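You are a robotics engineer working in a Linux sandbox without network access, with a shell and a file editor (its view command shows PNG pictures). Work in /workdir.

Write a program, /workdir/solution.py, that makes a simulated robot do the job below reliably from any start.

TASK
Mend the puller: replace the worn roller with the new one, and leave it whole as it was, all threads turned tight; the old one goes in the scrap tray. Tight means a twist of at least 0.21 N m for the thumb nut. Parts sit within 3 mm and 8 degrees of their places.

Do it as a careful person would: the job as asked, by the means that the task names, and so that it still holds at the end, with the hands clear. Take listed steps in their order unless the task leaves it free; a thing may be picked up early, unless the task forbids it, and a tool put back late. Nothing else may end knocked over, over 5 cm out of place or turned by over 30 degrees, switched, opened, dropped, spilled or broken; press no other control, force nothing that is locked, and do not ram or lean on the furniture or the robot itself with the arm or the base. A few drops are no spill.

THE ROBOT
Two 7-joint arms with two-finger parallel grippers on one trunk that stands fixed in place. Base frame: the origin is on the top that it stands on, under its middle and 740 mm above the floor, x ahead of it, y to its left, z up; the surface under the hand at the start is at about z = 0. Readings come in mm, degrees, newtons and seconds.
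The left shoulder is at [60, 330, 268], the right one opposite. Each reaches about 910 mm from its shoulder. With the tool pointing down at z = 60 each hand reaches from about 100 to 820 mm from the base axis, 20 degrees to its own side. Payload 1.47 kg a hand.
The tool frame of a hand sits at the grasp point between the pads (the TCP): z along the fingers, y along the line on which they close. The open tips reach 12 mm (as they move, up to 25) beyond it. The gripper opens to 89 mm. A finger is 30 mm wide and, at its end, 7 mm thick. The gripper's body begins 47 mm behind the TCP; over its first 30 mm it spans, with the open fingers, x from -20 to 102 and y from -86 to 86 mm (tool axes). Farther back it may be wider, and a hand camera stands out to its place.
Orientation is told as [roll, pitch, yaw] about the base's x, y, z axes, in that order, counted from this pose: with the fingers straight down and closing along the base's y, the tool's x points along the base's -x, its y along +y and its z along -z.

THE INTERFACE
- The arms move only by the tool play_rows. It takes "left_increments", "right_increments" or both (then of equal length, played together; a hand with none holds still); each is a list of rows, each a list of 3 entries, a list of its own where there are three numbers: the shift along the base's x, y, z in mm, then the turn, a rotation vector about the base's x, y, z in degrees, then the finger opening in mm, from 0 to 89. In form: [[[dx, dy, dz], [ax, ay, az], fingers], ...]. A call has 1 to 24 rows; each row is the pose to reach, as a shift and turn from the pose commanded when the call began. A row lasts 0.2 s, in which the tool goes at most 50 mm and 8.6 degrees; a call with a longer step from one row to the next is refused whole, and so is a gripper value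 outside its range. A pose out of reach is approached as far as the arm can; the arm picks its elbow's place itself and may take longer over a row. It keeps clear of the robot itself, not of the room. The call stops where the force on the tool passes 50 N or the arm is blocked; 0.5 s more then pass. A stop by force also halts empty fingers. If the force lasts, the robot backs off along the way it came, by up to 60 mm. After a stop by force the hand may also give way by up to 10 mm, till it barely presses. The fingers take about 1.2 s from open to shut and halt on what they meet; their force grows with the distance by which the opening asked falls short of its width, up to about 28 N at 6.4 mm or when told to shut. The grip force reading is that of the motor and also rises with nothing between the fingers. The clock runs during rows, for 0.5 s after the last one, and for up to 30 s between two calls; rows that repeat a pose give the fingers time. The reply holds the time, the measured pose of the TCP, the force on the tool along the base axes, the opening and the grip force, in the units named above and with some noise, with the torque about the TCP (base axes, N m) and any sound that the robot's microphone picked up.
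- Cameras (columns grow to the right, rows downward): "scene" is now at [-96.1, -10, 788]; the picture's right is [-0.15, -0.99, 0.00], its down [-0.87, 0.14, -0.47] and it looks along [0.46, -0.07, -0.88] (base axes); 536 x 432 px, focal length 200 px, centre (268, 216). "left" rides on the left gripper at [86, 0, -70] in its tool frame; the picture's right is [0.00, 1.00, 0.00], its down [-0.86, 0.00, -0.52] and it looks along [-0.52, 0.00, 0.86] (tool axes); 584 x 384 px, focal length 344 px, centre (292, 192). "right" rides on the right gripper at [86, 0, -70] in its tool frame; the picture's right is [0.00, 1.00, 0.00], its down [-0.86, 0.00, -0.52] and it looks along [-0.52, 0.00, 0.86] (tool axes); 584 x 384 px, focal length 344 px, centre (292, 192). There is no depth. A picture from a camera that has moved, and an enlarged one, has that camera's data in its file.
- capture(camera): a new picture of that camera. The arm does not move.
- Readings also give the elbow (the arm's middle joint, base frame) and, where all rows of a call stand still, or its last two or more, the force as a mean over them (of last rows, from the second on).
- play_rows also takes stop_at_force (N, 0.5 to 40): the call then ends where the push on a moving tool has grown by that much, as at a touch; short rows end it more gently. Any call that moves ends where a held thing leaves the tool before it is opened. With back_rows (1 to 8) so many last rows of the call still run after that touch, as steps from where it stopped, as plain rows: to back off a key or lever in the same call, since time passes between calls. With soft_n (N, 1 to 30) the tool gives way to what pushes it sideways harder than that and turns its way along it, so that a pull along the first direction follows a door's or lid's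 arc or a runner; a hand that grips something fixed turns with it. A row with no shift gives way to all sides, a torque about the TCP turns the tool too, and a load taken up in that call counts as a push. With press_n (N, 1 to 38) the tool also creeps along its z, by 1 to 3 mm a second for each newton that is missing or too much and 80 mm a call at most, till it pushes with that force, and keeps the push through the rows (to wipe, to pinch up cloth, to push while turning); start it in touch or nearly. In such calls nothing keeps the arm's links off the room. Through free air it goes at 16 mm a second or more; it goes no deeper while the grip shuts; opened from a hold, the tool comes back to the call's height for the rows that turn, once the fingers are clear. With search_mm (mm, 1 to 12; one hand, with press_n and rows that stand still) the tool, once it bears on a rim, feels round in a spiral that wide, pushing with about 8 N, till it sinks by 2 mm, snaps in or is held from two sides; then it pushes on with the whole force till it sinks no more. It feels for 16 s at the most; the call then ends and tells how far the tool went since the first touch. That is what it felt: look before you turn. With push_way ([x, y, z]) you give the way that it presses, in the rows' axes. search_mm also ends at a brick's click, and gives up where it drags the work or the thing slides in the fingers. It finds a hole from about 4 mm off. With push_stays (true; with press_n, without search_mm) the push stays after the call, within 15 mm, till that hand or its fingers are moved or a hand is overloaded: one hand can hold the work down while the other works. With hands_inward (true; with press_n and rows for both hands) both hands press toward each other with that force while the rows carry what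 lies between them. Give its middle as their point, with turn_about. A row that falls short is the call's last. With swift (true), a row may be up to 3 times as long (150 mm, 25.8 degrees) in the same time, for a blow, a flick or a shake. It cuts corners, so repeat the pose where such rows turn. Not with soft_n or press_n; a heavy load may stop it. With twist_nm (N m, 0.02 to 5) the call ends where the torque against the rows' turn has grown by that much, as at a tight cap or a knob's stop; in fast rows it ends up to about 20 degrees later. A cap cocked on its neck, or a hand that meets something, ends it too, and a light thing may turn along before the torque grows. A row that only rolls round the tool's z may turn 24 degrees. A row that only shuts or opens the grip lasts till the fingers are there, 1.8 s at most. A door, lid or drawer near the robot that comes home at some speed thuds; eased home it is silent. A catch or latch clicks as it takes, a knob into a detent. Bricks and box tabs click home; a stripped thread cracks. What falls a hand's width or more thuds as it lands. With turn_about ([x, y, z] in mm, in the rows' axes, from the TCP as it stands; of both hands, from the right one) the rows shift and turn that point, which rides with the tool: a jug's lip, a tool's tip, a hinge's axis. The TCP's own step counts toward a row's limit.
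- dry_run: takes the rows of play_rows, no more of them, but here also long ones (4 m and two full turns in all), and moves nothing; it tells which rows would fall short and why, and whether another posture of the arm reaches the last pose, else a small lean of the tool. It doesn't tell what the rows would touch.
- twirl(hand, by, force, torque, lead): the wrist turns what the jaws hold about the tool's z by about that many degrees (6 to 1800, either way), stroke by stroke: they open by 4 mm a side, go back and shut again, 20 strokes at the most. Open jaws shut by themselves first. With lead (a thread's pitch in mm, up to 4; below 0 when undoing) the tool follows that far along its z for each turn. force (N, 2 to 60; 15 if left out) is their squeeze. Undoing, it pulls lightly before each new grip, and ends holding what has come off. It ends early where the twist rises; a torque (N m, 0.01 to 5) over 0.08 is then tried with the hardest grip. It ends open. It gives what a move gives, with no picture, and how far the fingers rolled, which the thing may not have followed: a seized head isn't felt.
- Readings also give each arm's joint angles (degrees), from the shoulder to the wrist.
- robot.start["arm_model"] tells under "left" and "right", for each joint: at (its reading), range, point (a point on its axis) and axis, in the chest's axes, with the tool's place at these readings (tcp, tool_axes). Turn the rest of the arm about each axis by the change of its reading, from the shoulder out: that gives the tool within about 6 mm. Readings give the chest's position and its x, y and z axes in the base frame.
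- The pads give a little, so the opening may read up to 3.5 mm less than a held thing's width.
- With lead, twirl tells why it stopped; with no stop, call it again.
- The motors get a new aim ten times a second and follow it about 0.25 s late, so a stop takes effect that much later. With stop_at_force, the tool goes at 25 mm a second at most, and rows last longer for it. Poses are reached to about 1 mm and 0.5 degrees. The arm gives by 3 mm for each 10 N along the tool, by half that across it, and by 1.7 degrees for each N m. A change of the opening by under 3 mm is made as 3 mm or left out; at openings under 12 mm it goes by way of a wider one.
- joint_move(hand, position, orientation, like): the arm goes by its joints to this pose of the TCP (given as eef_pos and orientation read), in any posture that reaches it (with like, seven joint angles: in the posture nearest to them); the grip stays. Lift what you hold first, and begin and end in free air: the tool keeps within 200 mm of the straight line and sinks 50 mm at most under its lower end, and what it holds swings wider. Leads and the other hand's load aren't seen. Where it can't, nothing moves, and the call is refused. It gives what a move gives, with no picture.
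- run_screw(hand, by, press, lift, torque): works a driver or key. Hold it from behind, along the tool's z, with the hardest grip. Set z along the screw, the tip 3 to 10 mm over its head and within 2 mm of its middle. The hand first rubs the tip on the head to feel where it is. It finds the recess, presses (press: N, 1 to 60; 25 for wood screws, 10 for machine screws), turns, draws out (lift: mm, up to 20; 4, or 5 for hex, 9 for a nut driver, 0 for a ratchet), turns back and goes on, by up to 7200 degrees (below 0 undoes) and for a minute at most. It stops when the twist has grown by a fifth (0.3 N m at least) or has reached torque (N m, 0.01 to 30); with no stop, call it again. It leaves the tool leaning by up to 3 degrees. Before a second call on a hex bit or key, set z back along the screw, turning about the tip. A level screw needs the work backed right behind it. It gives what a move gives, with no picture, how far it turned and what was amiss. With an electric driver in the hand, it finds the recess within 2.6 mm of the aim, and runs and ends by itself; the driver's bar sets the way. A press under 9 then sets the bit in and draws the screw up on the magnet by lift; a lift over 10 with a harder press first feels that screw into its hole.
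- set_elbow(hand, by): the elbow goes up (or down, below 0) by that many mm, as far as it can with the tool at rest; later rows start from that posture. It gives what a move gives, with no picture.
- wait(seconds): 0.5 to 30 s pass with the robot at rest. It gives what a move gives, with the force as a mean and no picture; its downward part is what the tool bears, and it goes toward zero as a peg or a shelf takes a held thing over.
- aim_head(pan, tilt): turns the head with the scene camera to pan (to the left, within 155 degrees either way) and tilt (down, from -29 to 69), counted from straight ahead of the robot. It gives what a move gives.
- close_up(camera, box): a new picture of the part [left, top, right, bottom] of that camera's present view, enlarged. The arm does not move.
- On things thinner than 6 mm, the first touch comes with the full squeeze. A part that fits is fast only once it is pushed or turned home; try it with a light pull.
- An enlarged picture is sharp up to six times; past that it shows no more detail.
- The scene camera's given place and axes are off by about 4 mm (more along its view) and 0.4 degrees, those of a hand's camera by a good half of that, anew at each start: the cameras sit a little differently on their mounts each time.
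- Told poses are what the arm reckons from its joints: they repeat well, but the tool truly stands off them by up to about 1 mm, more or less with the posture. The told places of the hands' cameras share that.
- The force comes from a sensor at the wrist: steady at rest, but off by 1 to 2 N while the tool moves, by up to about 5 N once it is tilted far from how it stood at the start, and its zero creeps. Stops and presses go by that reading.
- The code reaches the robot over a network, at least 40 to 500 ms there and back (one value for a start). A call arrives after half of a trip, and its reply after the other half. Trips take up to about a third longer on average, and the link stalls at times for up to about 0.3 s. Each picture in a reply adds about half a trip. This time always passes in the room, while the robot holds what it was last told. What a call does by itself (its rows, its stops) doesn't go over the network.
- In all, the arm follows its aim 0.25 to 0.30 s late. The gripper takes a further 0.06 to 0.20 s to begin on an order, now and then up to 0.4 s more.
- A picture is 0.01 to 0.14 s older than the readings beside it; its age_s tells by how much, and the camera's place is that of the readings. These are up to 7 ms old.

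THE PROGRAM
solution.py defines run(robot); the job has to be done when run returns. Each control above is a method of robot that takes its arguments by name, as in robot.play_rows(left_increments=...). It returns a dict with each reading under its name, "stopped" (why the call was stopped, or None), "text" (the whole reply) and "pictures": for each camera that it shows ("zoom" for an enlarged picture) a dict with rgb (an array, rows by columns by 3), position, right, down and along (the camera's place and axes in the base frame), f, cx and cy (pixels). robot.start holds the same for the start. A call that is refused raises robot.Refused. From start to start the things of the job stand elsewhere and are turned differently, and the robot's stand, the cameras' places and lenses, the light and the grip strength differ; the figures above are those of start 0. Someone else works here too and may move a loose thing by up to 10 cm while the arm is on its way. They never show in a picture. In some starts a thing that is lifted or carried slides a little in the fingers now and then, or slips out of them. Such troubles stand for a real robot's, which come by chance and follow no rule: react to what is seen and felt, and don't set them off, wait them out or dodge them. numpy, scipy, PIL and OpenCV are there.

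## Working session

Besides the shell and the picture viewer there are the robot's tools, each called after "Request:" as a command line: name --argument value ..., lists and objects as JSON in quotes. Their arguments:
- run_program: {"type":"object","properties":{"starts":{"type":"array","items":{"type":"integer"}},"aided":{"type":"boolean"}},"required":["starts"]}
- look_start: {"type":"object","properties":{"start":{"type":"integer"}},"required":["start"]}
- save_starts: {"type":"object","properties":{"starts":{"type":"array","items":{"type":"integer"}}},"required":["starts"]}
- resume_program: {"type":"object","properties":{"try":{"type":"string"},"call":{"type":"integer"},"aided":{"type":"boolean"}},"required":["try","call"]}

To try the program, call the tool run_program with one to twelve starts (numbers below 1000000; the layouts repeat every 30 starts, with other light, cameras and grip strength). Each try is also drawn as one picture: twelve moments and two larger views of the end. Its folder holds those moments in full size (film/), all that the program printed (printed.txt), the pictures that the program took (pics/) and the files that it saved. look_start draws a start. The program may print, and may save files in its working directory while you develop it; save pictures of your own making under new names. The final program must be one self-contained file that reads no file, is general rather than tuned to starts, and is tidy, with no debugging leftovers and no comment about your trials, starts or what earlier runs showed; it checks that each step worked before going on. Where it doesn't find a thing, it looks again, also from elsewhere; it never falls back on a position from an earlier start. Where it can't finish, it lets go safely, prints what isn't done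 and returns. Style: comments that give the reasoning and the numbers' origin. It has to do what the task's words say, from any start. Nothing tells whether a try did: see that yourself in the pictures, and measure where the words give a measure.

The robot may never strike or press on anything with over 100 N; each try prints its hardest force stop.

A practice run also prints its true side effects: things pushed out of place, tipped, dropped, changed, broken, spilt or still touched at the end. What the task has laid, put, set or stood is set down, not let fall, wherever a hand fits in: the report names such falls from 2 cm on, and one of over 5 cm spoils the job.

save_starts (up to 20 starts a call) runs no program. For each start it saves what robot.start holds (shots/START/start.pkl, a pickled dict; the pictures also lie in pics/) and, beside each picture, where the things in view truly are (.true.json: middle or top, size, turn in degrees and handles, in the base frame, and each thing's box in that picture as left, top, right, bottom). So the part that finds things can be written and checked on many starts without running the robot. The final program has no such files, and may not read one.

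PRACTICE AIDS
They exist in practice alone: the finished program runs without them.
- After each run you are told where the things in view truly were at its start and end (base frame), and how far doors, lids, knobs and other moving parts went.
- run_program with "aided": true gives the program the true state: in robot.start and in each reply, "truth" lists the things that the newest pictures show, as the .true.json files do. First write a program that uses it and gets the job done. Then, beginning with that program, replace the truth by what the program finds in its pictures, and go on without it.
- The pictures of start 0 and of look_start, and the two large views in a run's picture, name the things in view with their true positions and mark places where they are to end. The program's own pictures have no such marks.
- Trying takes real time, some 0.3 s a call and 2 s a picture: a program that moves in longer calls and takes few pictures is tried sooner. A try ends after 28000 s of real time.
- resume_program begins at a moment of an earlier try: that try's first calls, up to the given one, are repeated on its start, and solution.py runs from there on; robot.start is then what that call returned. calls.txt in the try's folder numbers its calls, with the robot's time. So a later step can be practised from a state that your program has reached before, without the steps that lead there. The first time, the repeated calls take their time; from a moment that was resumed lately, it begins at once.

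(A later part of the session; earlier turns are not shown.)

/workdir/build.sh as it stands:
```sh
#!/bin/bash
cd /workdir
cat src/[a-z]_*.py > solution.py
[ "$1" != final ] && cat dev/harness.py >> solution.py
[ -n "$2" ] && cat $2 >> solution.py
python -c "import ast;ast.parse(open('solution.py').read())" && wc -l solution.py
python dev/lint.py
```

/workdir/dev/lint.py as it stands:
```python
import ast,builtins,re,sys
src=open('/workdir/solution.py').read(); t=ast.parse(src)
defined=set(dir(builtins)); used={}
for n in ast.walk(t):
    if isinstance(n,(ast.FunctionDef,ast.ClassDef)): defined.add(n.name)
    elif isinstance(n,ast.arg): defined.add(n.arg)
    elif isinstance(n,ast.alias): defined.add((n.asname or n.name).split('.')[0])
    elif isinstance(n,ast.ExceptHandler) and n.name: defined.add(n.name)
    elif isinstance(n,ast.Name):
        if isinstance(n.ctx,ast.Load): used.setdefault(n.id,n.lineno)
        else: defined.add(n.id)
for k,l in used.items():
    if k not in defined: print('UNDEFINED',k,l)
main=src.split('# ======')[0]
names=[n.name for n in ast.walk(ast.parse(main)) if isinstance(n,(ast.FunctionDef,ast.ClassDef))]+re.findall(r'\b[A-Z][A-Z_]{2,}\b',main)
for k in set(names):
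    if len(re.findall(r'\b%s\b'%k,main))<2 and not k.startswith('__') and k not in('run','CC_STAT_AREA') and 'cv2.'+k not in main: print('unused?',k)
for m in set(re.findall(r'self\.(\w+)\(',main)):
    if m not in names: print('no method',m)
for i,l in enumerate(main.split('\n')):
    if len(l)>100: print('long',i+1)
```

```bash
cd /workdir && sed -n 280,382p src/f_job.py
```

```text
        fixed += [(x, 8, PIN_TOPS[ROLLER]) for x in (-SHAFT_X, SHAFT_X)]
        if self.puller:
            rows += [(*self.puller.place([x, 0, 0])[:2], radius, top) for x, radius, top in fixed]
        if self.leaflet:    # 420 wide, 265 high, leaning back by 1 in 2; a brush can topple it
            rows += [(*self.leaflet.place([x, z / 2, 0])[:2], 25 if z else 12, z + 30)
                     for x in range(-210, 211, 30) for z in range(0, 265, 43)]
        for form, pose in self.others(but):
            rows += form.pillars(pose)
        return np.array(rows, float)

    def way(self, arm, goal):
        """Up, across and down to the goal; no higher than the hand and its load need to pass."""
        points, load = hand_points(self.use(arm).opening), arm.load
        if load:
            points = np.vstack([points, load.held.place(load.form.body)])
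        pillars = self.pillars(load and load.part)
        for z in np.arange(goal.at[2], max(PARKED, goal.at[2]) + 40, 20):
            start, end = arm.aim.at_height(max(arm.aim.at[2], z)), goal.at_height(z)
            if all(clearance(pose.place(points), pillars) > 0 for pose in arm.route(start, end)):
                break
        return [start] * bool(z > arm.aim.at[2] + 2) + [end] * bool(z > goal.at[2]) + [goal]

    def travel(self, arm, goal):
        arm.go(*self.way(arm, goal))

    def visit(self, arm, goal):
        """Takes the empty hand there if it has room and reach, and tells whether it has."""
        return clearance(goal.place(hand_points(arm.opening)), self.pillars()) > 0 \
            and arm.follow(self.way(arm, goal))

    def free_places(self, arm, grip):
        """Poses of the hand that set its load on open bench near the puller, the best first."""
        pillars, points = self.pillars(grip.part), hand_points(grip.opening)
        if self.bridge.pose is None and grip.part is not self.bridge and self.kept_free:
            pillars = np.vstack([pillars, self.kept_free])
        # The hand cannot lie flatter than 65 degrees; the part settles the rest by itself.
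        rest = Pose(grip.form.height * UP, pitch(min(0, 65 - grip.held.tilt)))
        hand = rest * grip.held.inverse()
        gripper = hand.place(points[points[:, 2] < 200])
        lowest = np.vstack([gripper, rest.place(grip.form.body)])[:, 2].min()
        hand, footprint = hand.raised(-lowest), grip.form.body * [1, 1, 0]
        places = []
        for x, y in itertools.product(range(100, 500, 20), range(-480, 481, 20)):
            at = np.array([x, y, 0.0])
            # Within easy reach, out of the tray, and not so far back that the leaflet is between.
            if all(gap(at, other.shoulder) > 250 for other in self.arms) \
                    and all(gap(at, user.shoulder) < 640 for user in (arm, self.main)) \
                    and gap(at, self.puller.at) < 330 and gap(at, self.tray.pose.at) > 80 \
                    and not (self.leaflet and self.leaflet.inverse().place(at)[1] > -60):
                for wrist in range(90, 271, 18):
                    foot = arm.hand_at(at, wrist)
                    strain = max(abs(wrist - 180), abs(wrap(wrist + hand.yaw - 180)))
                    berth = clearance(foot.place(footprint), pillars)
                    # A wrist that is drawn in to the shoulder makes the elbow sink.
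                    cramp = max(250 - gap((foot * hand).back(250).at, arm.shoulder), 0)
                    if berth > 8 and strain < 140:
                        score = min(berth, 40) - gap(at, self.puller.at) / 15 - strain / 20 \
                            - cramp / 10
                        places.append((score, foot * hand))
        places = [(score + min(2 * room, room / 2, 10), hand)
                  for score, hand in sorted(places, key=lambda place: -place[0])[:500]
                  for room in [clearance(hand.place(points), pillars)]]
        if not places:
            raise Failure(f"there is no room for the {grip.part.name}")
        return [hand for _, hand in sorted(places, key=lambda place: -place[0])]

    def is_final(self, arm, grip):
        """Whether this grip can take the part straight to where it belongs."""
        return arm is self.main and grip.held.tilt < 1 and abs(grip.held.at[0]) < 1 \
            and (grip.form is grip.part.shape or grip.part.scrap)

    # ---- picking up and putting down

    def approach(self, part, failed):
        """Brings a hand over a loose part for the best grip; gives the arm and its stance."""
        pillars, options = self.pillars(part), []
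        for arm, turn, (lean, slide) in itertools.product(self.arms, part.form.grip_turns, STANCES):
            choice = arm, turn, lean, slide
            hand, grip = part.grasp(part.pose, part.form, turn, lean, slide)
            strain = abs(arm.wrist(hand) - 180)
            if strain < 160 and grip.width < 75:
                room = clearance(hand.place(hand_points(grip.opening)), pillars)
                score = min(5 * room, room, 15) - strain / 30 - grip.held.tilt / 5 \
                    - abs(lean) / 30 - 5 * abs(slide) - grip.width / 10 \
                    - 30 * failed.count(choice) + 15 * (arm is self.main) \
                    + 15 * self.is_final(arm, grip) + 30 * (grip.form is not part.form) \
                    + 5 * (part is self.bridge and turn == 0)       # the way round that it was
                if room > -30:      # places are inexact, and a touch only stops the hand
                    options.append((score, choice, hand))
        for _, choice, hand in sorted(options, key=lambda option: -option[0]):
            if choice[0].follow(self.way(choice[0], above(hand)), hand):
                return choice
        raise Failure(f"the {part.name} lies where no hand gets at it")

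    def take(self, part, arm, *stance, doubtful):
        """Goes down on a loose part, with a last look 50 mm short; tells whether it is gripped."""
        hand, grip = part.grasp(part.pose, part.form, *stance)
        arm.fingers(grip.opening)
        if arm.creep(hand.back(50)) > 2 or not self.look_close(arm, part):
            return False
        hand, grip = part.grasp(part.pose, part.form, *stance)
        arm.go(hand.back(50))
        short = arm.creep(hand)
```

```bash
cd /workdir && cat src/d_vision.py; cat dev/harness.py | head -60
```

```text
# ------------------------------------------------------------------------------ seeing

# Hue from and to (degrees) and least saturation; the bench's saturation stays under 0.25.
COLOURS = {"blue": (195, 235, 0.40), "brass": (32, 66, 0.40), "red": (-15, 24, 0.33)}
# How far a fit may leave its guess (standard deviations of shift and turn); 0 holds it fixed.
STANDING = np.array([20, 20, 0, 0, 0, 20.0])
IN_FINGERS = np.array([3, 1, 5, 0, 0, 10.0])
ON_PINS = np.array([0.3, 0.3, 5, 0, 0, 10.0])
SEEN = 0.7      # share of the outline met: 0.8 or more by a true part, under 0.6 by other things
BENCH = np.array([[-100, -600], [780, 600]])            # the corners of what the arms reach
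MOUNT_ERROR = np.array([3, 3, 3, 0.3, 0.3, 0.3])        # as told for the hand cameras
# A hand camera's told place and axes in the hand's frame.
CAMERA = Pose(np.array([-86, 0, 70.4]), Rotation.from_euler("xz", [148.85, 90], degrees=True))


class View:
    """A picture and its camera; mount corrects the camera by a shift and turn in its own axes."""

    def __init__(self, picture, mount=np.zeros(6)):
        self.picture, self.mount = picture, mount
        self.rgb = np.ascontiguousarray(picture["rgb"], np.uint8)
        axes = np.array([picture[key] for key in ("right", "down", "along")], float)
        self.eye = np.array(picture["position"], float) + mount[:3] @ axes
        self.axes = Rotation.from_rotvec(mount[3:], degrees=True).as_matrix() @ axes
        self.f = picture["f"]
        self.centre = np.array([picture["cx"], picture["cy"]]) - 0.5    # pixel middles are whole
        self.size = np.array(self.rgb.shape[1::-1])

    @property
    def hand(self):
        """The pose of the hand that carries this camera. Unlike the arm's reading, which strays
        by up to 1.5 mm with the posture, it is rigid with the picture."""
        axes = np.array([self.picture[key] for key in ("right", "down", "along")], float)
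        told = Pose(np.array(self.picture["position"], float), Rotation.from_matrix(axes.T))
        return told * CAMERA.inverse()

    def project(self, points):
        local = (np.asarray(points, float) - self.eye) @ self.axes.T
        return local[..., :2] / np.maximum(local[..., 2:], 1.0) * self.f + self.centre

    def at_height(self, pixel, z):
        ray = np.append((np.asarray(pixel) - self.centre) / self.f, 1.0) @ self.axes
        return self.eye + ray * (z - self.eye[2]) / min(ray[2], -1e-3)

    def scale(self, points):
        """Pixels to the millimetre at these points."""
        return self.f / np.maximum((points - self.eye) @ self.axes[2], 1.0)

    def shows(self, pixels):
        return np.all((pixels > 2) & (pixels < self.size - 3), axis=-1)

    def sample(self, pixels, blur=0.7):
        image = cv2.GaussianBlur(self.rgb.astype(np.float32), (0, 0), blur)
        return cv2.remap(image, pixels.astype(np.float32), None, cv2.INTER_LINEAR,
                         borderMode=cv2.BORDER_REPLICATE)

    def mask(self, colour, known=()):
        """The pixels of that colour, but for those of known things, given by points round each."""
        low, high, saturation = COLOURS[colour]
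        h, s, v = cv2.split(cv2.cvtColor(self.rgb.astype(np.float32) / 255, cv2.COLOR_RGB2HSV))
        mask = ((h - low) % 360 < high - low) & (s > saturation) & (v > 0.13)
        for points in known:
            mask &= ~self.cover(points)
        return mask

    def cover(self, points):
        """The pixels inside the hull of these points."""
        inside = np.zeros(self.rgb.shape[:2], np.uint8)
        pixels = np.clip(self.project(points), -5000, 5000).astype(np.int32)
        return cv2.fillConvexPoly(inside, cv2.convexHull(pixels), 1) > 0

    def share(self, shape, pose, margin=0):
        """How much of the part's silhouette has its colour, less how much of the margin has."""
        mask, inside = self.mask(shape.colour), self.cover(pose.place(shape.body))
        side = 2 * int(margin * self.scale(pose.at)) + 1
        around = (cv2.dilate(inside.astype(np.uint8), np.ones((side, side))) > 0) & ~inside
        return (mask[inside].sum() - 2 * mask[around].sum()) / max(inside.sum(), 1)

    def hits(self, mask, points):
        """Whether each point is seen within the mask."""
        pixels = self.project(points)
        u, v = np.clip(np.round(pixels).astype(int), 0, self.size - 1).T
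        return mask[v, u] & self.shows(pixels)

    def apart(self, a, b):
        """How far apart two points seem, in mm at the first."""
        return np.linalg.norm(self.project(a) - self.project(b)) / self.scale(a)


def find_edges(view, outline, pose, reach):
    """Looks across each edge sample, up to reach mm, for the picture's nearest strong edge.

    Gives the edges' pixels, the directions of search and whether an edge was found.
    """
    points = pose.place(outline[:, :3])
    pixels = view.project(points)
    along = view.project(points + 0.1 * pose.turn.apply(outline[:, 3:])) - pixels
    along /= np.linalg.norm(along, axis=1, keepdims=True) + 1e-9
    across = along[:, ::-1] * [1, -1]
    span = np.maximum(reach * view.scale(points), 2.0)
    ticks = np.linspace(-1, 1, 41)
    path = pixels[:, None] + (span[:, None] * ticks)[..., None] * across[:, None]
    blur = max(0.7, np.median(span) / 12)
    profile = view.sample(path, blur)
    slope = np.linalg.norm(profile[:, 2:] - profile[:, :-2], axis=2) * 10 / span[:, None]
    peak = (slope[:, 1:-1] >= slope[:, :-2]) & (slope[:, 1:-1] > slope[:, 2:])
    # The root keeps a faint edge in the right place ahead of a strong one farther off.
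    best = np.argmax(peak * np.sqrt(slope[:, 1:-1]) * np.exp(-1.5 * ticks[2:-2] ** 2), axis=1)
    rows = np.arange(len(best))
    before, top, after = (slope[rows, best + k] for k in range(3))
    between = np.clip(0.5 * (after - before) / np.maximum(2 * top - before - after, 1e-6), -1, 1)
    offset = span * (ticks[best + 2] + between / 20)
    pixels += offset[:, None] * across
    # An edge of something else runs askew, so the picture changes along the outline as well.
    ends = view.sample(pixels[:, None] + [[-0.5], [0.5]] * along[:, None], blur)
    askew = np.linalg.norm(ends[:, 1] - ends[:, 0], axis=1) > 0.5 * top
    found = peak[rows, best] & (top > 3.0) & ~askew         # grain gives slopes up to 2
    return pixels, across, found & view.shows(pixels)


def fit(views, shape, guess, freedom, mount_freedom=np.zeros(6), reaches=(3, 2, 1.2, 0.8, 0.8)):
    """Moves the part (and, if let, the camera's mount) till its outline lies on the edges seen.

    Gives the pose, the mount and the share of the outline in view that met an edge.
    """
    sigma = np.r_[freedom, mount_freedom]
    free = np.flatnonzero(sigma)
    state = np.zeros(12)

    def scene(state):
        return (guess * ORIGIN.nudged(state[:6]),
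                [View(view.picture, view.mount + state[6:]) for view in views])

    def misfit(state):
        pose, moved = scene(state)
        return np.concatenate([
            ((view.project(pose.place(outline[:, :3])) - pixels) * across).sum(1)
            for view, outline, (pixels, across, _) in zip(moved, outlines, edges)])

    for reach in reaches:
        pose, moved = scene(state)
        outlines = [shape.outline(pose.inverse().place(view.eye)) for view in moved]
        edges = [find_edges(view, outline, pose, reach) for view, outline in zip(moved, outlines)]
        found = np.concatenate([edge[2] for edge in edges])
        slack = np.concatenate([
            np.maximum(0.25 * reach * view.scale(pose.place(outline[:, :3])), 0.5)
            for view, outline in zip(moved, outlines)])
        for _ in range(3):
            miss = misfit(state) / slack
            slopes = np.stack([(misfit(state + 0.01 * np.eye(12)[k]) / slack - miss) / 0.01
                               for k in free], 1)
            weight = found / (1 + miss ** 2) ** 2       # stray edges count for little
            normal = (slopes.T * weight) @ slopes + np.diag(sigma[free] ** -2.0)
            state[free] -= np.linalg.solve(normal, slopes.T @ (weight * miss)
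                                           + state[free] / sigma[free] ** 2)
    pose, moved = scene(state)
    shown = np.concatenate([view.shows(edge[0]) for view, edge in zip(moved, edges)])
    met = found & (np.abs(misfit(state)) < 2 * slack)
    # A part that is mostly out of the picture must not pass on the rest.
    return pose, moved[0].mount, met.sum() / max(shown.sum(), 0.6 * len(shown))


def fit_height(view, shape, guess, rises, freedom):
    """The pose of a part that may be higher than guessed by any of the rises; None if not seen."""
    fits = [fit([view], shape.top, guess.raised(rise), freedom) for rise in rises]
    pose, _, quality = max(fits, key=lambda result: result[2])
    return pose if quality > SEEN else None


def propose(view, shape, near, reach, count=6):
    """Likely poses of a part whose face lies in the plane of near, within reach of it.

    The picture is redrawn square-on to that plane, where the outline has one size throughout.
    There the directions of its edges are matched, which glare and colour cast leave alone, and
    with less weight the colour inside it.
    """
    step = max(shape.radius / 50, reach / 150, 0.7)
    eye = near.inverse().place(view.eye)
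    yaws = np.arange(0, shape.symmetry or 1, np.degrees(2.5 * step / shape.radius))
    outlines = []
    for yaw in yaws:
        outline = shape.outline(spin(-yaw).apply(eye))
        # Edges off the plane are drawn where the camera sees them against it.
        starts, ends = (spin(yaw).apply(outline[:, :3] + k * outline[:, 3:]) - eye
                        for k in (0, 0.1))
        starts, ends = (eye[:2] - p[:, :2] * eye[2] / p[:, 2:] for p in (starts, ends))
        along = (ends - starts) @ [1, 1j]
        wanted = -along ** 2 / np.abs(along) / np.abs(along).sum()  # each counts by its length
        outlines.append((np.round(starts / step).astype(np.int32), wanted))
    rim = max(np.abs(cells).max() for cells, _ in outlines) + 2
    half = int(reach / step) + rim
    x, y = np.meshgrid(*[np.arange(-half, half + 1) * step] * 2)
    points = near.place(np.c_[x.ravel(), y.ravel(), np.zeros(x.size)])
    pixels = view.project(points).reshape(*x.shape, 2)
    coloured = view.hits(view.mask(shape.colour), points).reshape(x.shape).astype(np.float32)
    weight = np.maximum(cv2.dilate(coloured, np.ones((7, 7))), 0.4)     # its own edges count most
    image = view.sample(pixels, max(0.7, 0.5 * step * view.scale(near.at)))
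    slope = (cv2.Sobel(image, -1, 1, 0) + 1j * cv2.Sobel(image, -1, 0, 1)) / 8
    doubled = (slope ** 2).sum(2)       # the doubled angle is the same for both signs of an edge
    doubled *= weight * view.shows(pixels) / (np.abs(doubled) + 6.0 ** 2)
    features = np.dstack([doubled.real, doubled.imag, coloured]).astype(np.float32)
    features = cv2.GaussianBlur(features, (0, 0), 0.8)
    scores = []
    for cells, wanted in outlines:
        template = np.zeros((2 * rim + 1, 2 * rim + 1, 3), np.float32)
        cv2.fillConvexPoly(template, cv2.convexHull(cells + rim), (0, 0, 1))
        template[..., 2] -= template[..., 2].mean()     # a wide patch of it counts for nothing
        template *= 0.3 / template.clip(0).sum()
        np.add.at(template[..., :2], (cells[:, 1] + rim, cells[:, 0] + rim),
                  np.c_[wanted.real, wanted.imag])
        scores.append(cv2.matchTemplate(features, template, cv2.TM_CCORR))
    scores, poses = np.array(scores), []
    for _ in range(count):
        k, v, u = np.unravel_index(np.argmax(scores), scores.shape)
        poses.append(near * Pose.level(*(np.array([u, v]) - (half - rim)) * step, 0, yaws[k]))
        for other in np.flatnonzero(np.abs(wrap(yaws - yaws[k], shape.symmetry or 1)) <= 30):
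            cv2.circle(scores[other], (int(u), int(v)), int(10 / step) + 1, -1, -1)
    return poses


def recognise(view, forms, near, reach, accept):
    """The part's form and pose, or None; near is a pose of the first form.

    Glare can bleach a top face, and knurls blur the outline of a nut on its side, so edges and
    colour make up for each other. A nut's forms share many edges; the true one meets most.
    """
    found = []
    for form in forms:
        for guess in propose(view, form, near.raised(form.height - forms[0].height), reach):
            if not form.lies or view.share(form, guess) > 0.2:
                pose, _, quality = fit([view], form, guess, STANDING)
                colour = view.share(form, pose, 5)
                if quality + 0.3 * max(colour, 0) > 0.83 and accept(view, form, pose):
                    met = (quality - 0.5) * len(form.outline(pose.inverse().place(view.eye)))
                    found.append((met / 50 + colour, (form, pose)))
                    break
    return max(found, key=lambda entry: entry[0])[1] if found else None


def carve(views, shape, near, known):
    """The heap near there that has the part's colour from all sides, and its pose; or None."""
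    points = np.mgrid[-120:121:3, -120:121:3, 2:150:3].reshape(3, -1).T + near.at * [1, 1, 0]
    votes = 0
    for view in views:
        side = int(7 * view.scale(near.at)) | 1             # fills in bores and glints
        mask = cv2.morphologyEx(view.mask(shape.colour, known).astype(np.uint8), cv2.MORPH_CLOSE,
                                np.ones((side, side))) > 0
        votes = votes + view.hits(mask, points)
    for needed in range(len(views), 1, -1):                 # the puller may hide it from one side
        cloud = points[votes >= needed]
        if len(cloud) * 3 ** 3 > 4000:                      # half a nut's volume
            cloud = cloud[np.linalg.norm(cloud - np.median(cloud, 0), axis=1) < shape.radius + 20]
            if len(cloud) * 3 ** 3 > 4000:
                middle = cloud.mean(0)
                x, y = np.linalg.eigh(np.cov(cloud[:, :2].T))[1][:, 1]      # its long way
                pose = Pose.level(*middle, np.degrees(np.arctan2(y, x)))
                body = pose.inverse().place(cloud[::len(cloud) // 200 + 1])
                half = -body[:, 2].min()
                return Heap(shape.colour, None, body - half * UP, 180), pose.raised(half)
    return None


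def patches(view, shape, top, known):
    """Places on the bench that show the part's colour, the likeliest in size first."""
    mask = view.mask(shape.colour, known).astype(np.uint8)
    _, _, stats, middles = cv2.connectedComponentsWithStats(cv2.dilate(mask, np.ones((3, 3))))
    found = []
    for area, middle in zip(stats[1:, cv2.CC_STAT_AREA], middles[1:]):
        at = view.at_height(middle, top - shape.height / 2)
        if area > 12 and BENCH[0, 0] < at[0] < BENCH[1, 0] and abs(at[1]) < BENCH[1, 1]:
            pose = Pose.level(at[0], at[1], top)
            ratio = area / max(view.cover(pose.place(shape.body)).sum(), 1)
            if 0.12 < ratio < 5:
                found.append((abs(np.log(ratio)), pose))
    return [pose for _, pose in sorted(found, key=lambda entry: entry[0])]


def redness(view, roller, depth):
    """How much is red of the roller's side that faces the camera, this far under its top."""
    eye = roller.inverse().place(view.eye)
    facing = np.degrees(np.arctan2(eye[1], eye[0]))
    side = roller.place(arc(22, -depth, start=facing - 50, sweep=100)[:, :3])
    return view.hits(view.mask("red"), side).mean()


def find_leaflet(view):
    """The middle of the leaflet's foot, with y pointing behind it; None if there is none.

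    Paper is warmer in tint than the bench. Drawn onto the bench's plane, the leaflet's patch
    has the foot as its nearest long side.
    """
    step = 3.0
    x, y = np.meshgrid(np.arange(0, 900, step), np.arange(-600, 600, step))
    image = view.sample(view.project(np.dstack([x, y, 0 * x]))) + 1
    bench = np.median(image[(x > 100) & (x < 450) & (np.abs(y) < 350)], 0)
    r, g, b = np.moveaxis(image / bench, 2, 0)
    paper = (r > 1.07 * g) & (g > 0.95) & (np.abs(b / g - 1) < 0.18)
    _, labels, stats, middles = cv2.connectedComponentsWithStats(paper.astype(np.uint8))
    area = stats[:, cv2.CC_STAT_AREA] * step ** 2 * (middles[:, 0] * step > 400)    # not an arm
    area[0] = 0
    if area.max() < 150 ** 2:
        return None
    inside = labels == np.argmax(area)
    hull = cv2.convexHull(np.c_[x[inside], y[inside]].astype(np.float32))
    corners = cv2.approxPolyDP(hull, 12, True)[:, 0]
    sides = [(a, b) for a, b in zip(corners, np.roll(corners, -1, 0)) if gap(a, b) > 150]
    a, b = sorted(min(sides, key=lambda side: side[0][0] + side[1][0]), key=lambda p: -p[1])
    return Pose.level(*(a + b) / 2, 0, np.degrees(np.arctan2(*(b - a)[::-1])))


# ======================================================== development harness (not in the final file)
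import time as _time, traceback as _tb
np.set_printoptions(precision=2, suppress=True, linewidth=200)
_log = open("log.txt", "w")
_S = {"n": 0, "t": 0.0, "truth": {}, "job": None}
def _L(*a):
    print("%4d %6.1f" % (_S["n"], _S["t"]), *a, file=_log, flush=True)
def _fmt(x):
    if isinstance(x, Pose): return "<%.2f %.2f %.2f y%.1f t%.1f>" % (*x.at, x.yaw, x.tilt)
    if isinstance(x, Arm): return x.side
    if isinstance(x, Part): return x.name
    if isinstance(x, Shape): return {NUT: "NUT", ROLLER: "ROLLER", BRIDGE: "BRIDGE", PULLER: "PULLER", TRAY: "TRAY", FORMS[NUT][2]: "UPSIDE", FORMS[NUT][1]: "EDGE", FORMS[ROLLER][1]: "LYING"}.get(x, type(x).__name__ + x.colour)
    if isinstance(x, (tuple, list)): return "(" + " ".join(map(_fmt, x)) + ")"
    if isinstance(x, float): return "%.2f" % x
    if isinstance(x, View): return "view"
    if isinstance(x, Grip): return "grip" + _fmt((x.form, x.held, float(x.width)))
    if isinstance(x, Job): return ""
    if callable(x): return "fn"
    if isinstance(x, np.ndarray) and x.size > 6: return "array"
    return str(x)
class _Spy:
    def __init__(s, robot): s._r = robot; s.start = robot.start; s.Refused = robot.Refused
    def __getattr__(s, name):
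        f = getattr(s._r, name)
        def call(**k):
            _S["n"] += 1
            try: r = f(**k)
            except s.Refused as e:
                _L("  REFUSED", name, e); raise
            _S["t"] = r.get("t", _S["t"])
            side = k.get("hand") or ("left" if "left_increments" in k else "right" if "right_increments" in k else None)
            opts = {a: b for a, b in k.items() if not a.endswith("increments")}
            if name == "dry_run":
                _L("  dry", side, r["text"][:220].replace("\n", " "))
            elif side and side + "_eef_pos" in r:
                rows = k.get(side + "_increments")
                extra = [l[:150] for l in r["text"].split("\n") if not l.startswith(("t:", "left_", "right_", "chest", "head pan", "left joints", "right joints"))]
                _L("  ", name[:4], side[0], "%d %s %s %g" % (len(rows), np.round(rows[-1][0], 1).tolist(), np.round(rows[-1][1], 1).tolist(), rows[-1][2]) if rows else "", opts or "",
                   "->", r[side + "_eef_pos"], r[side + "_orientation"], "F", r[side + "_contact_force"], "M", r[side + "_moment"][2],
                   "w", r[side + "_grip_width"], "j137", [round(r[side + "_joint angles"][i]) for i in (0, 2, 6)], extra or "")
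            else:
                _L("  ", name, opts, "; ".join("%s %s y%s t%s" % (t["name"], t["centre"], t["yaw"], t["tilt"]) for t in r.get("truth", [])
                   if "centre" in t and _S["truth"].get((t["name"], tuple(t["centre"]))) != (t["yaw"], t["tilt"])))
                for t in r.get("truth", []):
                    if "centre" in t: _S["truth"][t["name"], tuple(t["centre"])] = (t["yaw"], t["tilt"])
            return r
        return call
def _wrap(owner, name, enter=False):
    f = getattr(owner, name) if owner else globals()[name]
    def g(*a, **k):
        if enter: _L(">>", name, _fmt(a))
        try: r = f(*a, **k)
        except Exception as e:
            _L("!!", name, type(e).__name__, _fmt(e.args)); raise
        if name == "fit": _L("   fit", _fmt(a[1]), _fmt(r[0]), "q%.2f" % r[2], r[1] if len(a) > 4 else "")
        elif name == "go": _L("   land", a[0].pose.at - a[-1].at)
        elif r is not None: _L("<<", name, _fmt(a), "=", _fmt(r))
        return r
```

```bash
cd /workdir && cp -r src old/src_029 && ./build.sh dev
```

```text
1646 solution.py
```

Request:
run_program --starts '[35,36,37,38,39,40,41,42,43,44,45,46]'

```text
start 35: the program ran to its end; ended at 811 s after 360 calls; force stops 0; side effects: none; picture: runs/029_start35/film.png
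truly, at the start (base frame, mm): knurled roller middle [280.0, -13.0, 52.0], turned -90.0 degrees; new roller middle [147.0, -3.0, 30.0], turned -35.0 degrees; bearing bridge middle [280.0, 10.0, 89.0], turned -90.0 degrees; thumb nut middle [280.0, 82.0, 102.0], turned -90.0 degrees; thumb nut middle [280.0, -62.0, 102.0], turned -90.0 degrees; worn roller middle [280.0, 33.0, 52.0], turned -90.0 degrees; scrap tray top [310.0, -260.0, 4.0], turned -94.0 degrees; scrap tray middle [310.0, -260.0, 20.0], turned -94.0 degrees; film puller leaflet middle [523.0, 17.0, 133.0], turned -81.0 degrees
truly, at the end (base frame, mm): knurled roller middle [280.0, -13.0, 52.0], turned -90.0 degrees; new roller middle [280.0, 32.0, 52.0], turned 30.0 degrees; bearing bridge middle [280.0, 10.0, 89.0], turned -90.0 degrees; thumb nut middle [280.0, 82.0, 102.0], turned 45.0 degrees; thumb nut middle [280.0, -62.0, 102.0], turned -8.0 degrees; worn roller middle [308.0, -256.0, 34.0], turned -95.0 degrees; scrap tray top [310.0, -260.0, 4.0], turned -94.0 degrees; rod rest middle [250.0, 1045.0, 10.0], turned -90.0 degrees
The puller is mended.
t=810 calls=360

start 36: the program ran to its end; ended at 800 s after 381 calls; force stops 0; side effects: none; picture: runs/029_start36/film.png
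truly, at the start (base frame, mm): knurled roller middle [230.0, -13.0, 52.0], turned -90.0 degrees; new roller middle [346.0, 89.0, 30.0], turned -91.0 degrees; bearing bridge middle [230.0, 10.0, 89.0], turned -90.0 degrees; thumb nut middle [230.0, 82.0, 102.0], turned -90.0 degrees; thumb nut middle [230.0, -62.0, 102.0], turned -90.0 degrees; worn roller middle [230.0, 33.0, 52.0], turned -90.0 degrees; scrap tray top [260.0, -260.0, 4.0], turned -94.0 degrees; film puller leaflet middle [555.0, -30.0, 133.0], turned -90.0 degrees; scrap tray middle [260.0, -260.0, 20.0], turned -94.0 degrees
truly, at the end (base frame, mm): knurled roller middle [230.0, -13.0, 52.0], turned -90.0 degrees; new roller middle [230.0, 33.0, 52.0], turned -150.0 degrees; bearing bridge middle [230.0, 11.0, 89.0], turned -90.0 degrees; thumb nut middle [230.0, 82.0, 102.0], turned 22.0 degrees; thumb nut middle [230.0, -62.0, 102.0], turned -2.0 degrees; worn roller middle [256.0, -256.0, 34.0], turned -94.0 degrees
The puller is mended.
t=800 calls=381

start 37: the program ran to its end; ended at 717 s after 360 calls; force stops 0; side effects: none; picture: runs/029_start37/film.png
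truly, at the start (base frame, mm): knurled roller middle [230.0, 37.0, 52.0], turned -90.0 degrees; new roller middle [119.0, 133.0, 30.0], turned -68.0 degrees; bearing bridge middle [230.0, 60.0, 89.0], turned -90.0 degrees; thumb nut middle [230.0, 132.0, 102.0], turned -90.0 degrees; thumb nut middle [230.0, -12.0, 102.0], turned -90.0 degrees; worn roller middle [230.0, 83.0, 52.0], turned -90.0 degrees; scrap tray top [260.0, -210.0, 4.0], turned -94.0 degrees; film puller leaflet middle [497.0, -73.0, 133.0], turned -80.0 degrees; scrap tray middle [260.0, -210.0, 20.0], turned -94.0 degrees
truly, at the end (base frame, mm): knurled roller middle [230.0, 37.0, 52.0], turned -90.0 degrees; new roller middle [230.0, 83.0, 52.0], turned -88.0 degrees; bearing bridge middle [230.0, 60.0, 89.0], turned -90.0 degrees; thumb nut middle [230.0, 132.0, 102.0], turned 22.0 degrees; thumb nut middle [230.0, -12.0, 102.0], turned 2.0 degrees; worn roller middle [260.0, -207.0, 34.0], turned -94.0 degrees; scrap tray top [260.0, -210.0, 4.0], turned -94.0 degrees
The puller is mended.
t=717 calls=360

start 38: the program ran to its end; ended at 722 s after 365 calls; force stops 0; side effects: none; picture: runs/029_start38/film.png
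truly, at the start (base frame, mm): knurled roller middle [280.0, 37.0, 52.0], turned -90.0 degrees; new roller middle [233.0, 251.0, 30.0], turned 120.0 degrees; bearing bridge middle [280.0, 60.0, 89.0], turned -90.0 degrees; thumb nut middle [280.0, 132.0, 102.0], turned -90.0 degrees; thumb nut middle [280.0, -12.0, 102.0], turned -90.0 degrees; worn roller middle [280.0, 83.0, 52.0], turned -90.0 degrees; scrap tray top [310.0, -210.0, 4.0], turned -94.0 degrees; film puller leaflet middle [579.0, -42.0, 133.0], turned -91.0 degrees; scrap tray middle [310.0, -210.0, 20.0], turned -94.0 degrees
truly, at the end (base frame, mm): knurled roller middle [280.0, 37.0, 52.0], turned -90.0 degrees; new roller middle [280.0, 83.0, 52.0], turned 147.0 degrees; bearing bridge middle [280.0, 61.0, 89.0], turned -90.0 degrees; thumb nut middle [280.0, 132.0, 102.0], turned 17.0 degrees; thumb nut middle [280.0, -12.0, 102.0], turned -2.0 degrees; worn roller middle [311.0, -210.0, 34.0], turned -95.0 degrees; scrap tray top [310.0, -210.0, 4.0], turned -94.0 degrees
The puller is mended.
t=722 calls=365

start 39: the program ran to its end; ended at 1445 s after 741 calls; force stops 1, the hardest at 116 N; side effects: none; picture: runs/029_start39/film.png
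truly, at the start (base frame, mm): knurled roller middle [280.0, -13.0, 52.0], turned -90.0 degrees; new roller middle [222.0, 196.0, 30.0], turned 32.0 degrees; bearing bridge middle [280.0, 10.0, 89.0], turned -90.0 degrees; thumb nut middle [280.0, 82.0, 102.0], turned -90.0 degrees; thumb nut middle [280.0, -62.0, 102.0], turned -90.0 degrees; worn roller middle [280.0, 33.0, 52.0], turned -90.0 degrees; scrap tray top [310.0, -260.0, 4.0], turned -94.0 degrees; film puller leaflet middle [507.0, 53.0, 133.0], turned -95.0 degrees; scrap tray middle [310.0, -260.0, 20.0], turned -94.0 degrees
truly, at the end (base frame, mm): knurled roller middle [280.0, -13.0, 52.0], turned -90.0 degrees; new roller middle [280.0, 32.0, 52.0], turned 32.0 degrees; bearing bridge middle [280.0, 10.0, 89.0], turned -90.0 degrees; thumb nut middle [280.0, 82.0, 102.0], turned 178.0 degrees; thumb nut middle [280.0, -62.0, 102.0], turned 25.0 degrees; worn roller middle [308.0, -259.0, 34.0], turned -94.0 degrees; scrap tray top [310.0, -260.0, 4.0], turned -94.0 degrees; hinge rod middle [233.0, 1039.0, 19.0], turned -90.0 degrees; rod rest middle [250.0, 1045.0, 10.0], turned -90.0 degrees
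The puller is mended.
t=1445 calls=741

start 40: the program ran to its end; ended at 744 s after 370 calls; force stops 0; side effects: none; picture: runs/029_start40/film.png
truly, at the start (base frame, mm): knurled roller middle [280.0, -113.0, 52.0], turned -90.0 degrees; new roller middle [138.0, 65.0, 30.0], turned 122.0 degrees; bearing bridge middle [280.0, -90.0, 89.0], turned -90.0 degrees; thumb nut middle [280.0, -18.0, 102.0], turned -90.0 degrees; thumb nut middle [280.0, -162.0, 102.0], turned -90.0 degrees; worn roller middle [280.0, -67.0, 52.0], turned -90.0 degrees; scrap tray top [310.0, -360.0, 4.0], turned -94.0 degrees; film puller leaflet middle [545.0, -56.0, 133.0], turned -74.0 degrees; scrap tray middle [310.0, -360.0, 20.0], turned -94.0 degrees
truly, at the end (base frame, mm): knurled roller middle [280.0, -113.0, 52.0], turned -90.0 degrees; new roller middle [280.0, -67.0, 52.0], turned 151.0 degrees; bearing bridge middle [281.0, -89.0, 89.0], turned -90.0 degrees; thumb nut middle [280.0, -18.0, 102.0], turned 1.0 degrees; thumb nut middle [280.0, -162.0, 102.0], turned -21.0 degrees; worn roller middle [310.0, -360.0, 34.0], turned 86.0 degrees; scrap tray top [310.0, -360.0, 4.0], turned -94.0 degrees; hinge rod middle [199.0, 939.0, 19.0], turned -90.0 degrees; rod rest middle [250.0, 945.0, 10.0], turned -90.0 degrees
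The puller is mended.
t=744 calls=370

start 41: the program ran to its end; ended at 722 s after 367 calls; force stops 0; side effects: none; picture: runs/029_start41/film.png
truly, at the start (base frame, mm): knurled roller middle [230.0, 37.0, 52.0], turned -90.0 degrees; new roller middle [276.0, 317.0, 30.0], turned -110.0 degrees; bearing bridge middle [230.0, 60.0, 89.0], turned -90.0 degrees; thumb nut middle [230.0, 132.0, 102.0], turned -90.0 degrees; thumb nut middle [230.0, -12.0, 102.0], turned -90.0 degrees; worn roller middle [230.0, 83.0, 52.0], turned -90.0 degrees; scrap tray top [260.0, -210.0, 4.0], turned -94.0 degrees; film puller leaflet middle [525.0, 140.0, 133.0], turned -80.0 degrees; scrap tray middle [260.0, -210.0, 20.0], turned -94.0 degrees
truly, at the end (base frame, mm): knurled roller middle [230.0, 37.0, 52.0], turned -90.0 degrees; new roller middle [230.0, 83.0, 52.0], turned -91.0 degrees; bearing bridge middle [230.0, 60.0, 89.0], turned -90.0 degrees; thumb nut middle [230.0, 132.0, 102.0], turned 20.0 degrees; thumb nut middle [230.0, -12.0, 102.0], turned 1.0 degrees; worn roller middle [257.0, -207.0, 34.0], turned -94.0 degrees
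The puller is mended.
t=722 calls=367

start 42: the program ran to its end; ended at 1303 s after 554 calls; force stops 1, the hardest at 68 N; side effects: none; picture: runs/029_start42/film.png
truly, at the start (base frame, mm): knurled roller middle [330.0, -63.0, 52.0], turned -90.0 degrees; new roller middle [435.0, -41.0, 30.0], turned -122.0 degrees; bearing bridge middle [330.0, -40.0, 89.0], turned -90.0 degrees; thumb nut middle [330.0, 32.0, 102.0], turned -90.0 degrees; thumb nut middle [330.0, -112.0, 102.0], turned -90.0 degrees; worn roller middle [330.0, -17.0, 52.0], turned -90.0 degrees; scrap tray top [360.0, -310.0, 4.0], turned -94.0 degrees; scrap tray middle [360.0, -310.0, 20.0], turned -94.0 degrees; film puller leaflet middle [650.0, 32.0, 133.0], turned -90.0 degrees
truly, at the end (base frame, mm): knurled roller middle [330.0, -63.0, 52.0], turned -90.0 degrees; new roller middle [330.0, -18.0, 52.0], turned -90.0 degrees; bearing bridge middle [330.0, -40.0, 89.0], turned -90.0 degrees; thumb nut middle [330.0, 32.0, 102.0], turned 91.0 degrees; thumb nut middle [330.0, -112.0, 102.0], turned -168.0 degrees; worn roller middle [358.0, -308.0, 34.0], turned -93.0 degrees; scrap tray top [360.0, -310.0, 4.0], turned -94.0 degrees; hinge rod middle [249.0, 989.0, 19.0], turned -90.0 degrees; hinge rod middle [283.0, 989.0, 19.0], turned -90.0 degrees; rod rest middle [300.0, 995.0, 10.0], turned -90.0 degrees
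The puller is mended.
t=1303 calls=554

start 43: the program ran to its end; ended at 1128 s after 563 calls; force stops 0; side effects: none; picture: runs/029_start43/film.png
truly, at the start (base frame, mm): knurled roller middle [330.0, -63.0, 52.0], turned -90.0 degrees; new roller middle [380.0, 119.0, 30.0], turned 108.0 degrees; bearing bridge middle [330.0, -40.0, 89.0], turned -90.0 degrees; thumb nut middle [330.0, 32.0, 102.0], turned -90.0 degrees; thumb nut middle [330.0, -112.0, 102.0], turned -90.0 degrees; worn roller middle [330.0, -17.0, 52.0], turned -90.0 degrees; scrap tray top [360.0, -310.0, 4.0], turned -94.0 degrees; film puller leaflet middle [620.0, -5.0, 133.0], turned -81.0 degrees; scrap tray middle [360.0, -310.0, 20.0], turned -94.0 degrees
truly, at the end (base frame, mm): knurled roller middle [330.0, -63.0, 52.0], turned -90.0 degrees; new roller middle [330.0, -17.0, 52.0], turned 150.0 degrees; bearing bridge middle [330.0, -40.0, 89.0], turned -90.0 degrees; thumb nut middle [330.0, 32.0, 102.0], turned 1.0 degrees; thumb nut middle [330.0, -112.0, 102.0], turned -158.0 degrees; worn roller middle [357.0, -307.0, 34.0], turned -94.0 degrees; scrap tray top [360.0, -310.0, 4.0], turned -94.0 degrees; hinge rod middle [249.0, 989.0, 19.0], turned -90.0 degrees; hinge rod middle [283.0, 989.0, 19.0], turned -90.0 degrees; rod rest middle [300.0, 995.0, 10.0], turned -90.0 degrees
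The puller is mended.
t=1128 calls=563

start 44: the program ran to its end; ended at 934 s after 508 calls; force stops 0; side effects: none; picture: runs/029_start44/film.png
truly, at the start (base frame, mm): knurled roller middle [280.0, -13.0, 52.0], turned -90.0 degrees; new roller middle [142.0, 114.0, 30.0], turned -132.0 degrees; bearing bridge middle [280.0, 10.0, 89.0], turned -90.0 degrees; thumb nut middle [280.0, 82.0, 102.0], turned -90.0 degrees; thumb nut middle [280.0, -62.0, 102.0], turned -90.0 degrees; worn roller middle [280.0, 33.0, 52.0], turned -90.0 degrees; scrap tray top [310.0, -260.0, 4.0], turned -94.0 degrees; scrap tray middle [310.0, -260.0, 20.0], turned -94.0 degrees; film puller leaflet middle [598.0, -72.0, 133.0], turned -91.0 degrees
truly, at the end (base frame, mm): knurled roller middle [280.0, -13.0, 52.0], turned -90.0 degrees; new roller middle [280.0, 32.0, 52.0], turned -150.0 degrees; bearing bridge middle [279.0, 11.0, 89.0], turned -90.0 degrees; thumb nut middle [280.0, 82.0, 102.0], turned 18.0 degrees; thumb nut middle [280.0, -62.0, 102.0], turned -32.0 degrees; worn roller middle [307.0, -258.0, 34.0], turned -94.0 degrees; scrap tray top [310.0, -260.0, 4.0], turned -94.0 degrees
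The puller is mended.
t=934 calls=508

start 45: the program ran to its end; ended at 817 s after 359 calls; force stops 0; side effects: none; picture: runs/029_start45/film.png
truly, at the start (base frame, mm): knurled roller middle [230.0, 37.0, 52.0], turned -90.0 degrees; new roller middle [119.0, 32.0, 30.0], turned 168.0 degrees; bearing bridge middle [230.0, 60.0, 89.0], turned -90.0 degrees; thumb nut middle [230.0, 132.0, 102.0], turned -90.0 degrees; thumb nut middle [230.0, -12.0, 102.0], turned -90.0 degrees; worn roller middle [230.0, 83.0, 52.0], turned -90.0 degrees; scrap tray top [260.0, -210.0, 4.0], turned -94.0 degrees; film puller leaflet middle [513.0, 18.0, 133.0], turned -99.0 degrees; scrap tray middle [260.0, -210.0, 20.0], turned -94.0 degrees
truly, at the end (base frame, mm): knurled roller middle [230.0, 37.0, 52.0], turned -90.0 degrees; new roller middle [230.0, 83.0, 52.0], turned -151.0 degrees; bearing bridge middle [230.0, 60.0, 89.0], turned -90.0 degrees; thumb nut middle [230.0, 132.0, 102.0], turned 19.0 degrees; thumb nut middle [230.0, -12.0, 102.0], turned 4.0 degrees; worn roller middle [256.0, -213.0, 34.0], turned -94.0 degrees; scrap tray top [260.0, -210.0, 4.0], turned -94.0 degrees
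The puller is mended.
t=817 calls=359

start 46: the program ran to its end; ended at 771 s after 359 calls; force stops 0; side effects: none; picture: runs/029_start46/film.png
truly, at the start (base frame, mm): knurled roller middle [280.0, 87.0, 52.0], turned -90.0 degrees; new roller middle [154.0, 236.0, 30.0], turned -115.0 degrees; bearing bridge middle [280.0, 110.0, 89.0], turned -90.0 degrees; thumb nut middle [280.0, 182.0, 102.0], turned -90.0 degrees; thumb nut middle [280.0, 38.0, 102.0], turned -90.0 degrees; worn roller middle [280.0, 133.0, 52.0], turned -90.0 degrees; scrap tray top [310.0, -160.0, 4.0], turned -94.0 degrees; film puller leaflet middle [533.0, 168.0, 133.0], turned -109.0 degrees; scrap tray middle [310.0, -160.0, 20.0], turned -94.0 degrees
truly, at the end (base frame, mm): knurled roller middle [280.0, 87.0, 52.0], turned -90.0 degrees; new roller middle [280.0, 133.0, 52.0], turned -29.0 degrees; bearing bridge middle [280.0, 110.0, 89.0], turned -90.0 degrees; thumb nut middle [280.0, 182.0, 102.0], turned 18.0 degrees; thumb nut middle [280.0, 38.0, 102.0], turned -1.0 degrees; worn roller middle [308.0, -159.0, 34.0], turned -94.0 degrees; scrap tray top [310.0, -160.0, 4.0], turned -94.0 degrees
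The puller is mended.
t=771 calls=359
```

```bash
cd /workdir && python dev/ev.py 029 | sed -e 's/ | [0-9]* no-take//g' | cut -c1-900; grep -n "stopped" runs/029_start39/log.txt | grep -v "stop_at_force\|twist_nm" | cut -c1-500; grep -n "stopped" runs/029_start42/log.txt | grep -v "stop_at_force\|twist_nm" | cut -c1-500; ls runs/029_start39
```

```text
124:  85  146.3    play r 16 [59.2, 97.7, 0.0] [0.0, -0.0, -115.6] 0  -> [304.9, 121.7, 148.6] [0.0, 0.0, -50.1] F [0.1, 0.1, 0.1] M 0.01 w 0.0 j137 [-70, 127, -83] ['heard: thud', 'stopped in row 7 (right hand): the held thing left the tool; the commanded pose is now the measured one']
285: 168  301.1    play r 14 [60.1, 241.5, 0.0] [-0.0, 0.0, -104.5] 0  -> [281.3, -57.3, 148.8] [0.0, 0.3, -16.2] F [-0.4, 0.1, 0.1] M 0.01 w 0.0 j137 [7, 43, -128] ['stopped in row 1 (right hand): the held thing left the tool; the commanded pose is now the measured one']
846: 403  801.0    twir r  {'hand': 'right', 'by': 90, 'force': 28, 'torque': 0.36, 'lead': 1.25} -> [280.1, 81.9, 120.8] [-0.2, 0.0, -68.6] F [-0.2, 0.1, 0.0] M 0.01 w 42.8 j137 [19, 44, -42] ['fingers rolled: 10.0', 'strokes: 2', 'stopped: the twist at the wrist rose to the torque asked for']
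1590: 731 1426.8    twir r  {'hand': 'right', 'by': 90, 'force': 28, 'torque': 0.36, 'lead': 1.25} -> [280.0, -61.0, 120.4] [-0.1, 0.1, -86.7] F [0.3, -0.3, -0.3] M 0.0 w 43.9 j137 [-69, 119, -19] ['hardest press of base, trunk or arm so far: 52 N', 'stops so far: 3, the hardest at 116 N', 'fingers rolled: 11.0', 'strokes: 2', 'stopped: the twist at the wrist rose to the torque asked for']
563: 278  656.3    twir r  {'hand': 'right', 'by': 90, 'force': 28, 'torque': 0.36, 'lead': 1.25} -> [330.3, 31.4, 120.2] [-0.1, -0.2, -70.2] F [-0.2, -0.1, -0.4] M -0.01 w 44.4 j137 [-16, 72, -41] ['fingers rolled: 1.0', 'strokes: 2', 'stopped: the twist at the wrist rose to the torque asked for']
791: 338  786.3    play r 3 [0.0, 0.0, 41.5] [0.0, 0.0, -0.0] 0  -> [328.4, 31.2, 125.2] [0.6, 0.3, -154.3] F [-5.0, -5.9, 11.0] M 0.19 w 28.4 j137 [-72, 126, 22] ['stops so far: 1, the hardest at 68 N', 'stopped in row 3 (right hand): the force on the tool passed its limit at 68 N (the readings are from after the stop); the commanded pose is now the me']
792: 338  786.3 !! go Failure (the right arm was stopped in row 3 (right hand): the force on the tool passed its limit at 68 N (the readings are from after the stop); the commanded pose is now the measured one)
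793: 338  786.3 !! put_down Failure (the right arm was stopped in row 3 (right hand): the force on the tool passed its limit at 68 N (the readings are from after the stop); the commanded pose is now the measured one)
794: 338  786.3 !! fetch Failure (the right arm was stopped in row 3 (right hand): the force on the tool passed its limit at 68 N (the readings are from after the stop); the commanded pose is now the measured one)
795: 338  786.3 !! offer Failure (the right arm was stopped in row 3 (right hand): the force on the tool passed its limit at 68 N (the readings are from after the stop); the commanded pose is now the measured one)
796: 338  786.3 !! screw_on Failure (the right arm was stopped in row 3 (right hand): the force on the tool passed its limit at 68 N (the readings are from after the stop); the commanded pose is now the measured one)
799: 340  790.7    play r 2 [-0.0, -0.0, 33.1] [0.0, 0.0, 0.0] 0  -> [328.7, 31.1, 155.5] [0.8, 0.6, -154.6] F [-0.1, -0.3, -0.4] M -0.01 w 0.0 j137 [-70, 123, 27] ['stops so far: 1, the hardest at 68 N', 'stopped in row 2 (right hand): the held thing left the tool; the commanded pose is now the measured one']
976: 451 1057.3    twir r  {'hand': 'right', 'by': 90, 'force': 28, 'torque': 0.36, 'lead': 1.25} -> [330.4, 31.3, 120.6] [-0.1, -0.6, -66.9] F [-0.4, 0.4, -0.1] M 0.0 w 42.0 j137 [-21, 77, -38] ['stops so far: 1, the hardest at 68 N', 'fingers rolled: 0.0', 'strokes: 2', 'stopped: the twist at the wrist rose to the torque asked for']
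1205: 544 1280.6    twir r  {'hand': 'right', 'by': 90, 'force': 28, 'torque': 0.36, 'lead': 1.25} -> [329.9, -112.8, 120.5] [0.0, -0.1, -101.1] F [-0.6, -0.3, -0.1] M 0.0 w 44.8 j137 [-85, 123, -19] ['stops so far: 1, the hardest at 68 N', 'fingers rolled: 20.0', 'strokes: 2', 'stopped: the twist at the wrist rose to the torque asked for']
calls.txt
film
film.png
log.txt
pics
printed.txt
solution.pyTraceback (most recent call last):
  File "/workdir/dev/ev.py", line 4, in <module>
    for l in open(f'/workdir/runs/{run}/log.txt'):
             ~~~~^^^^^^^^^^^^^^^^^^^^^^^^^^^^^^^^
FileNotFoundError: [Errno 2] No such file or directory: '/workdir/runs/029/log.txt'
```

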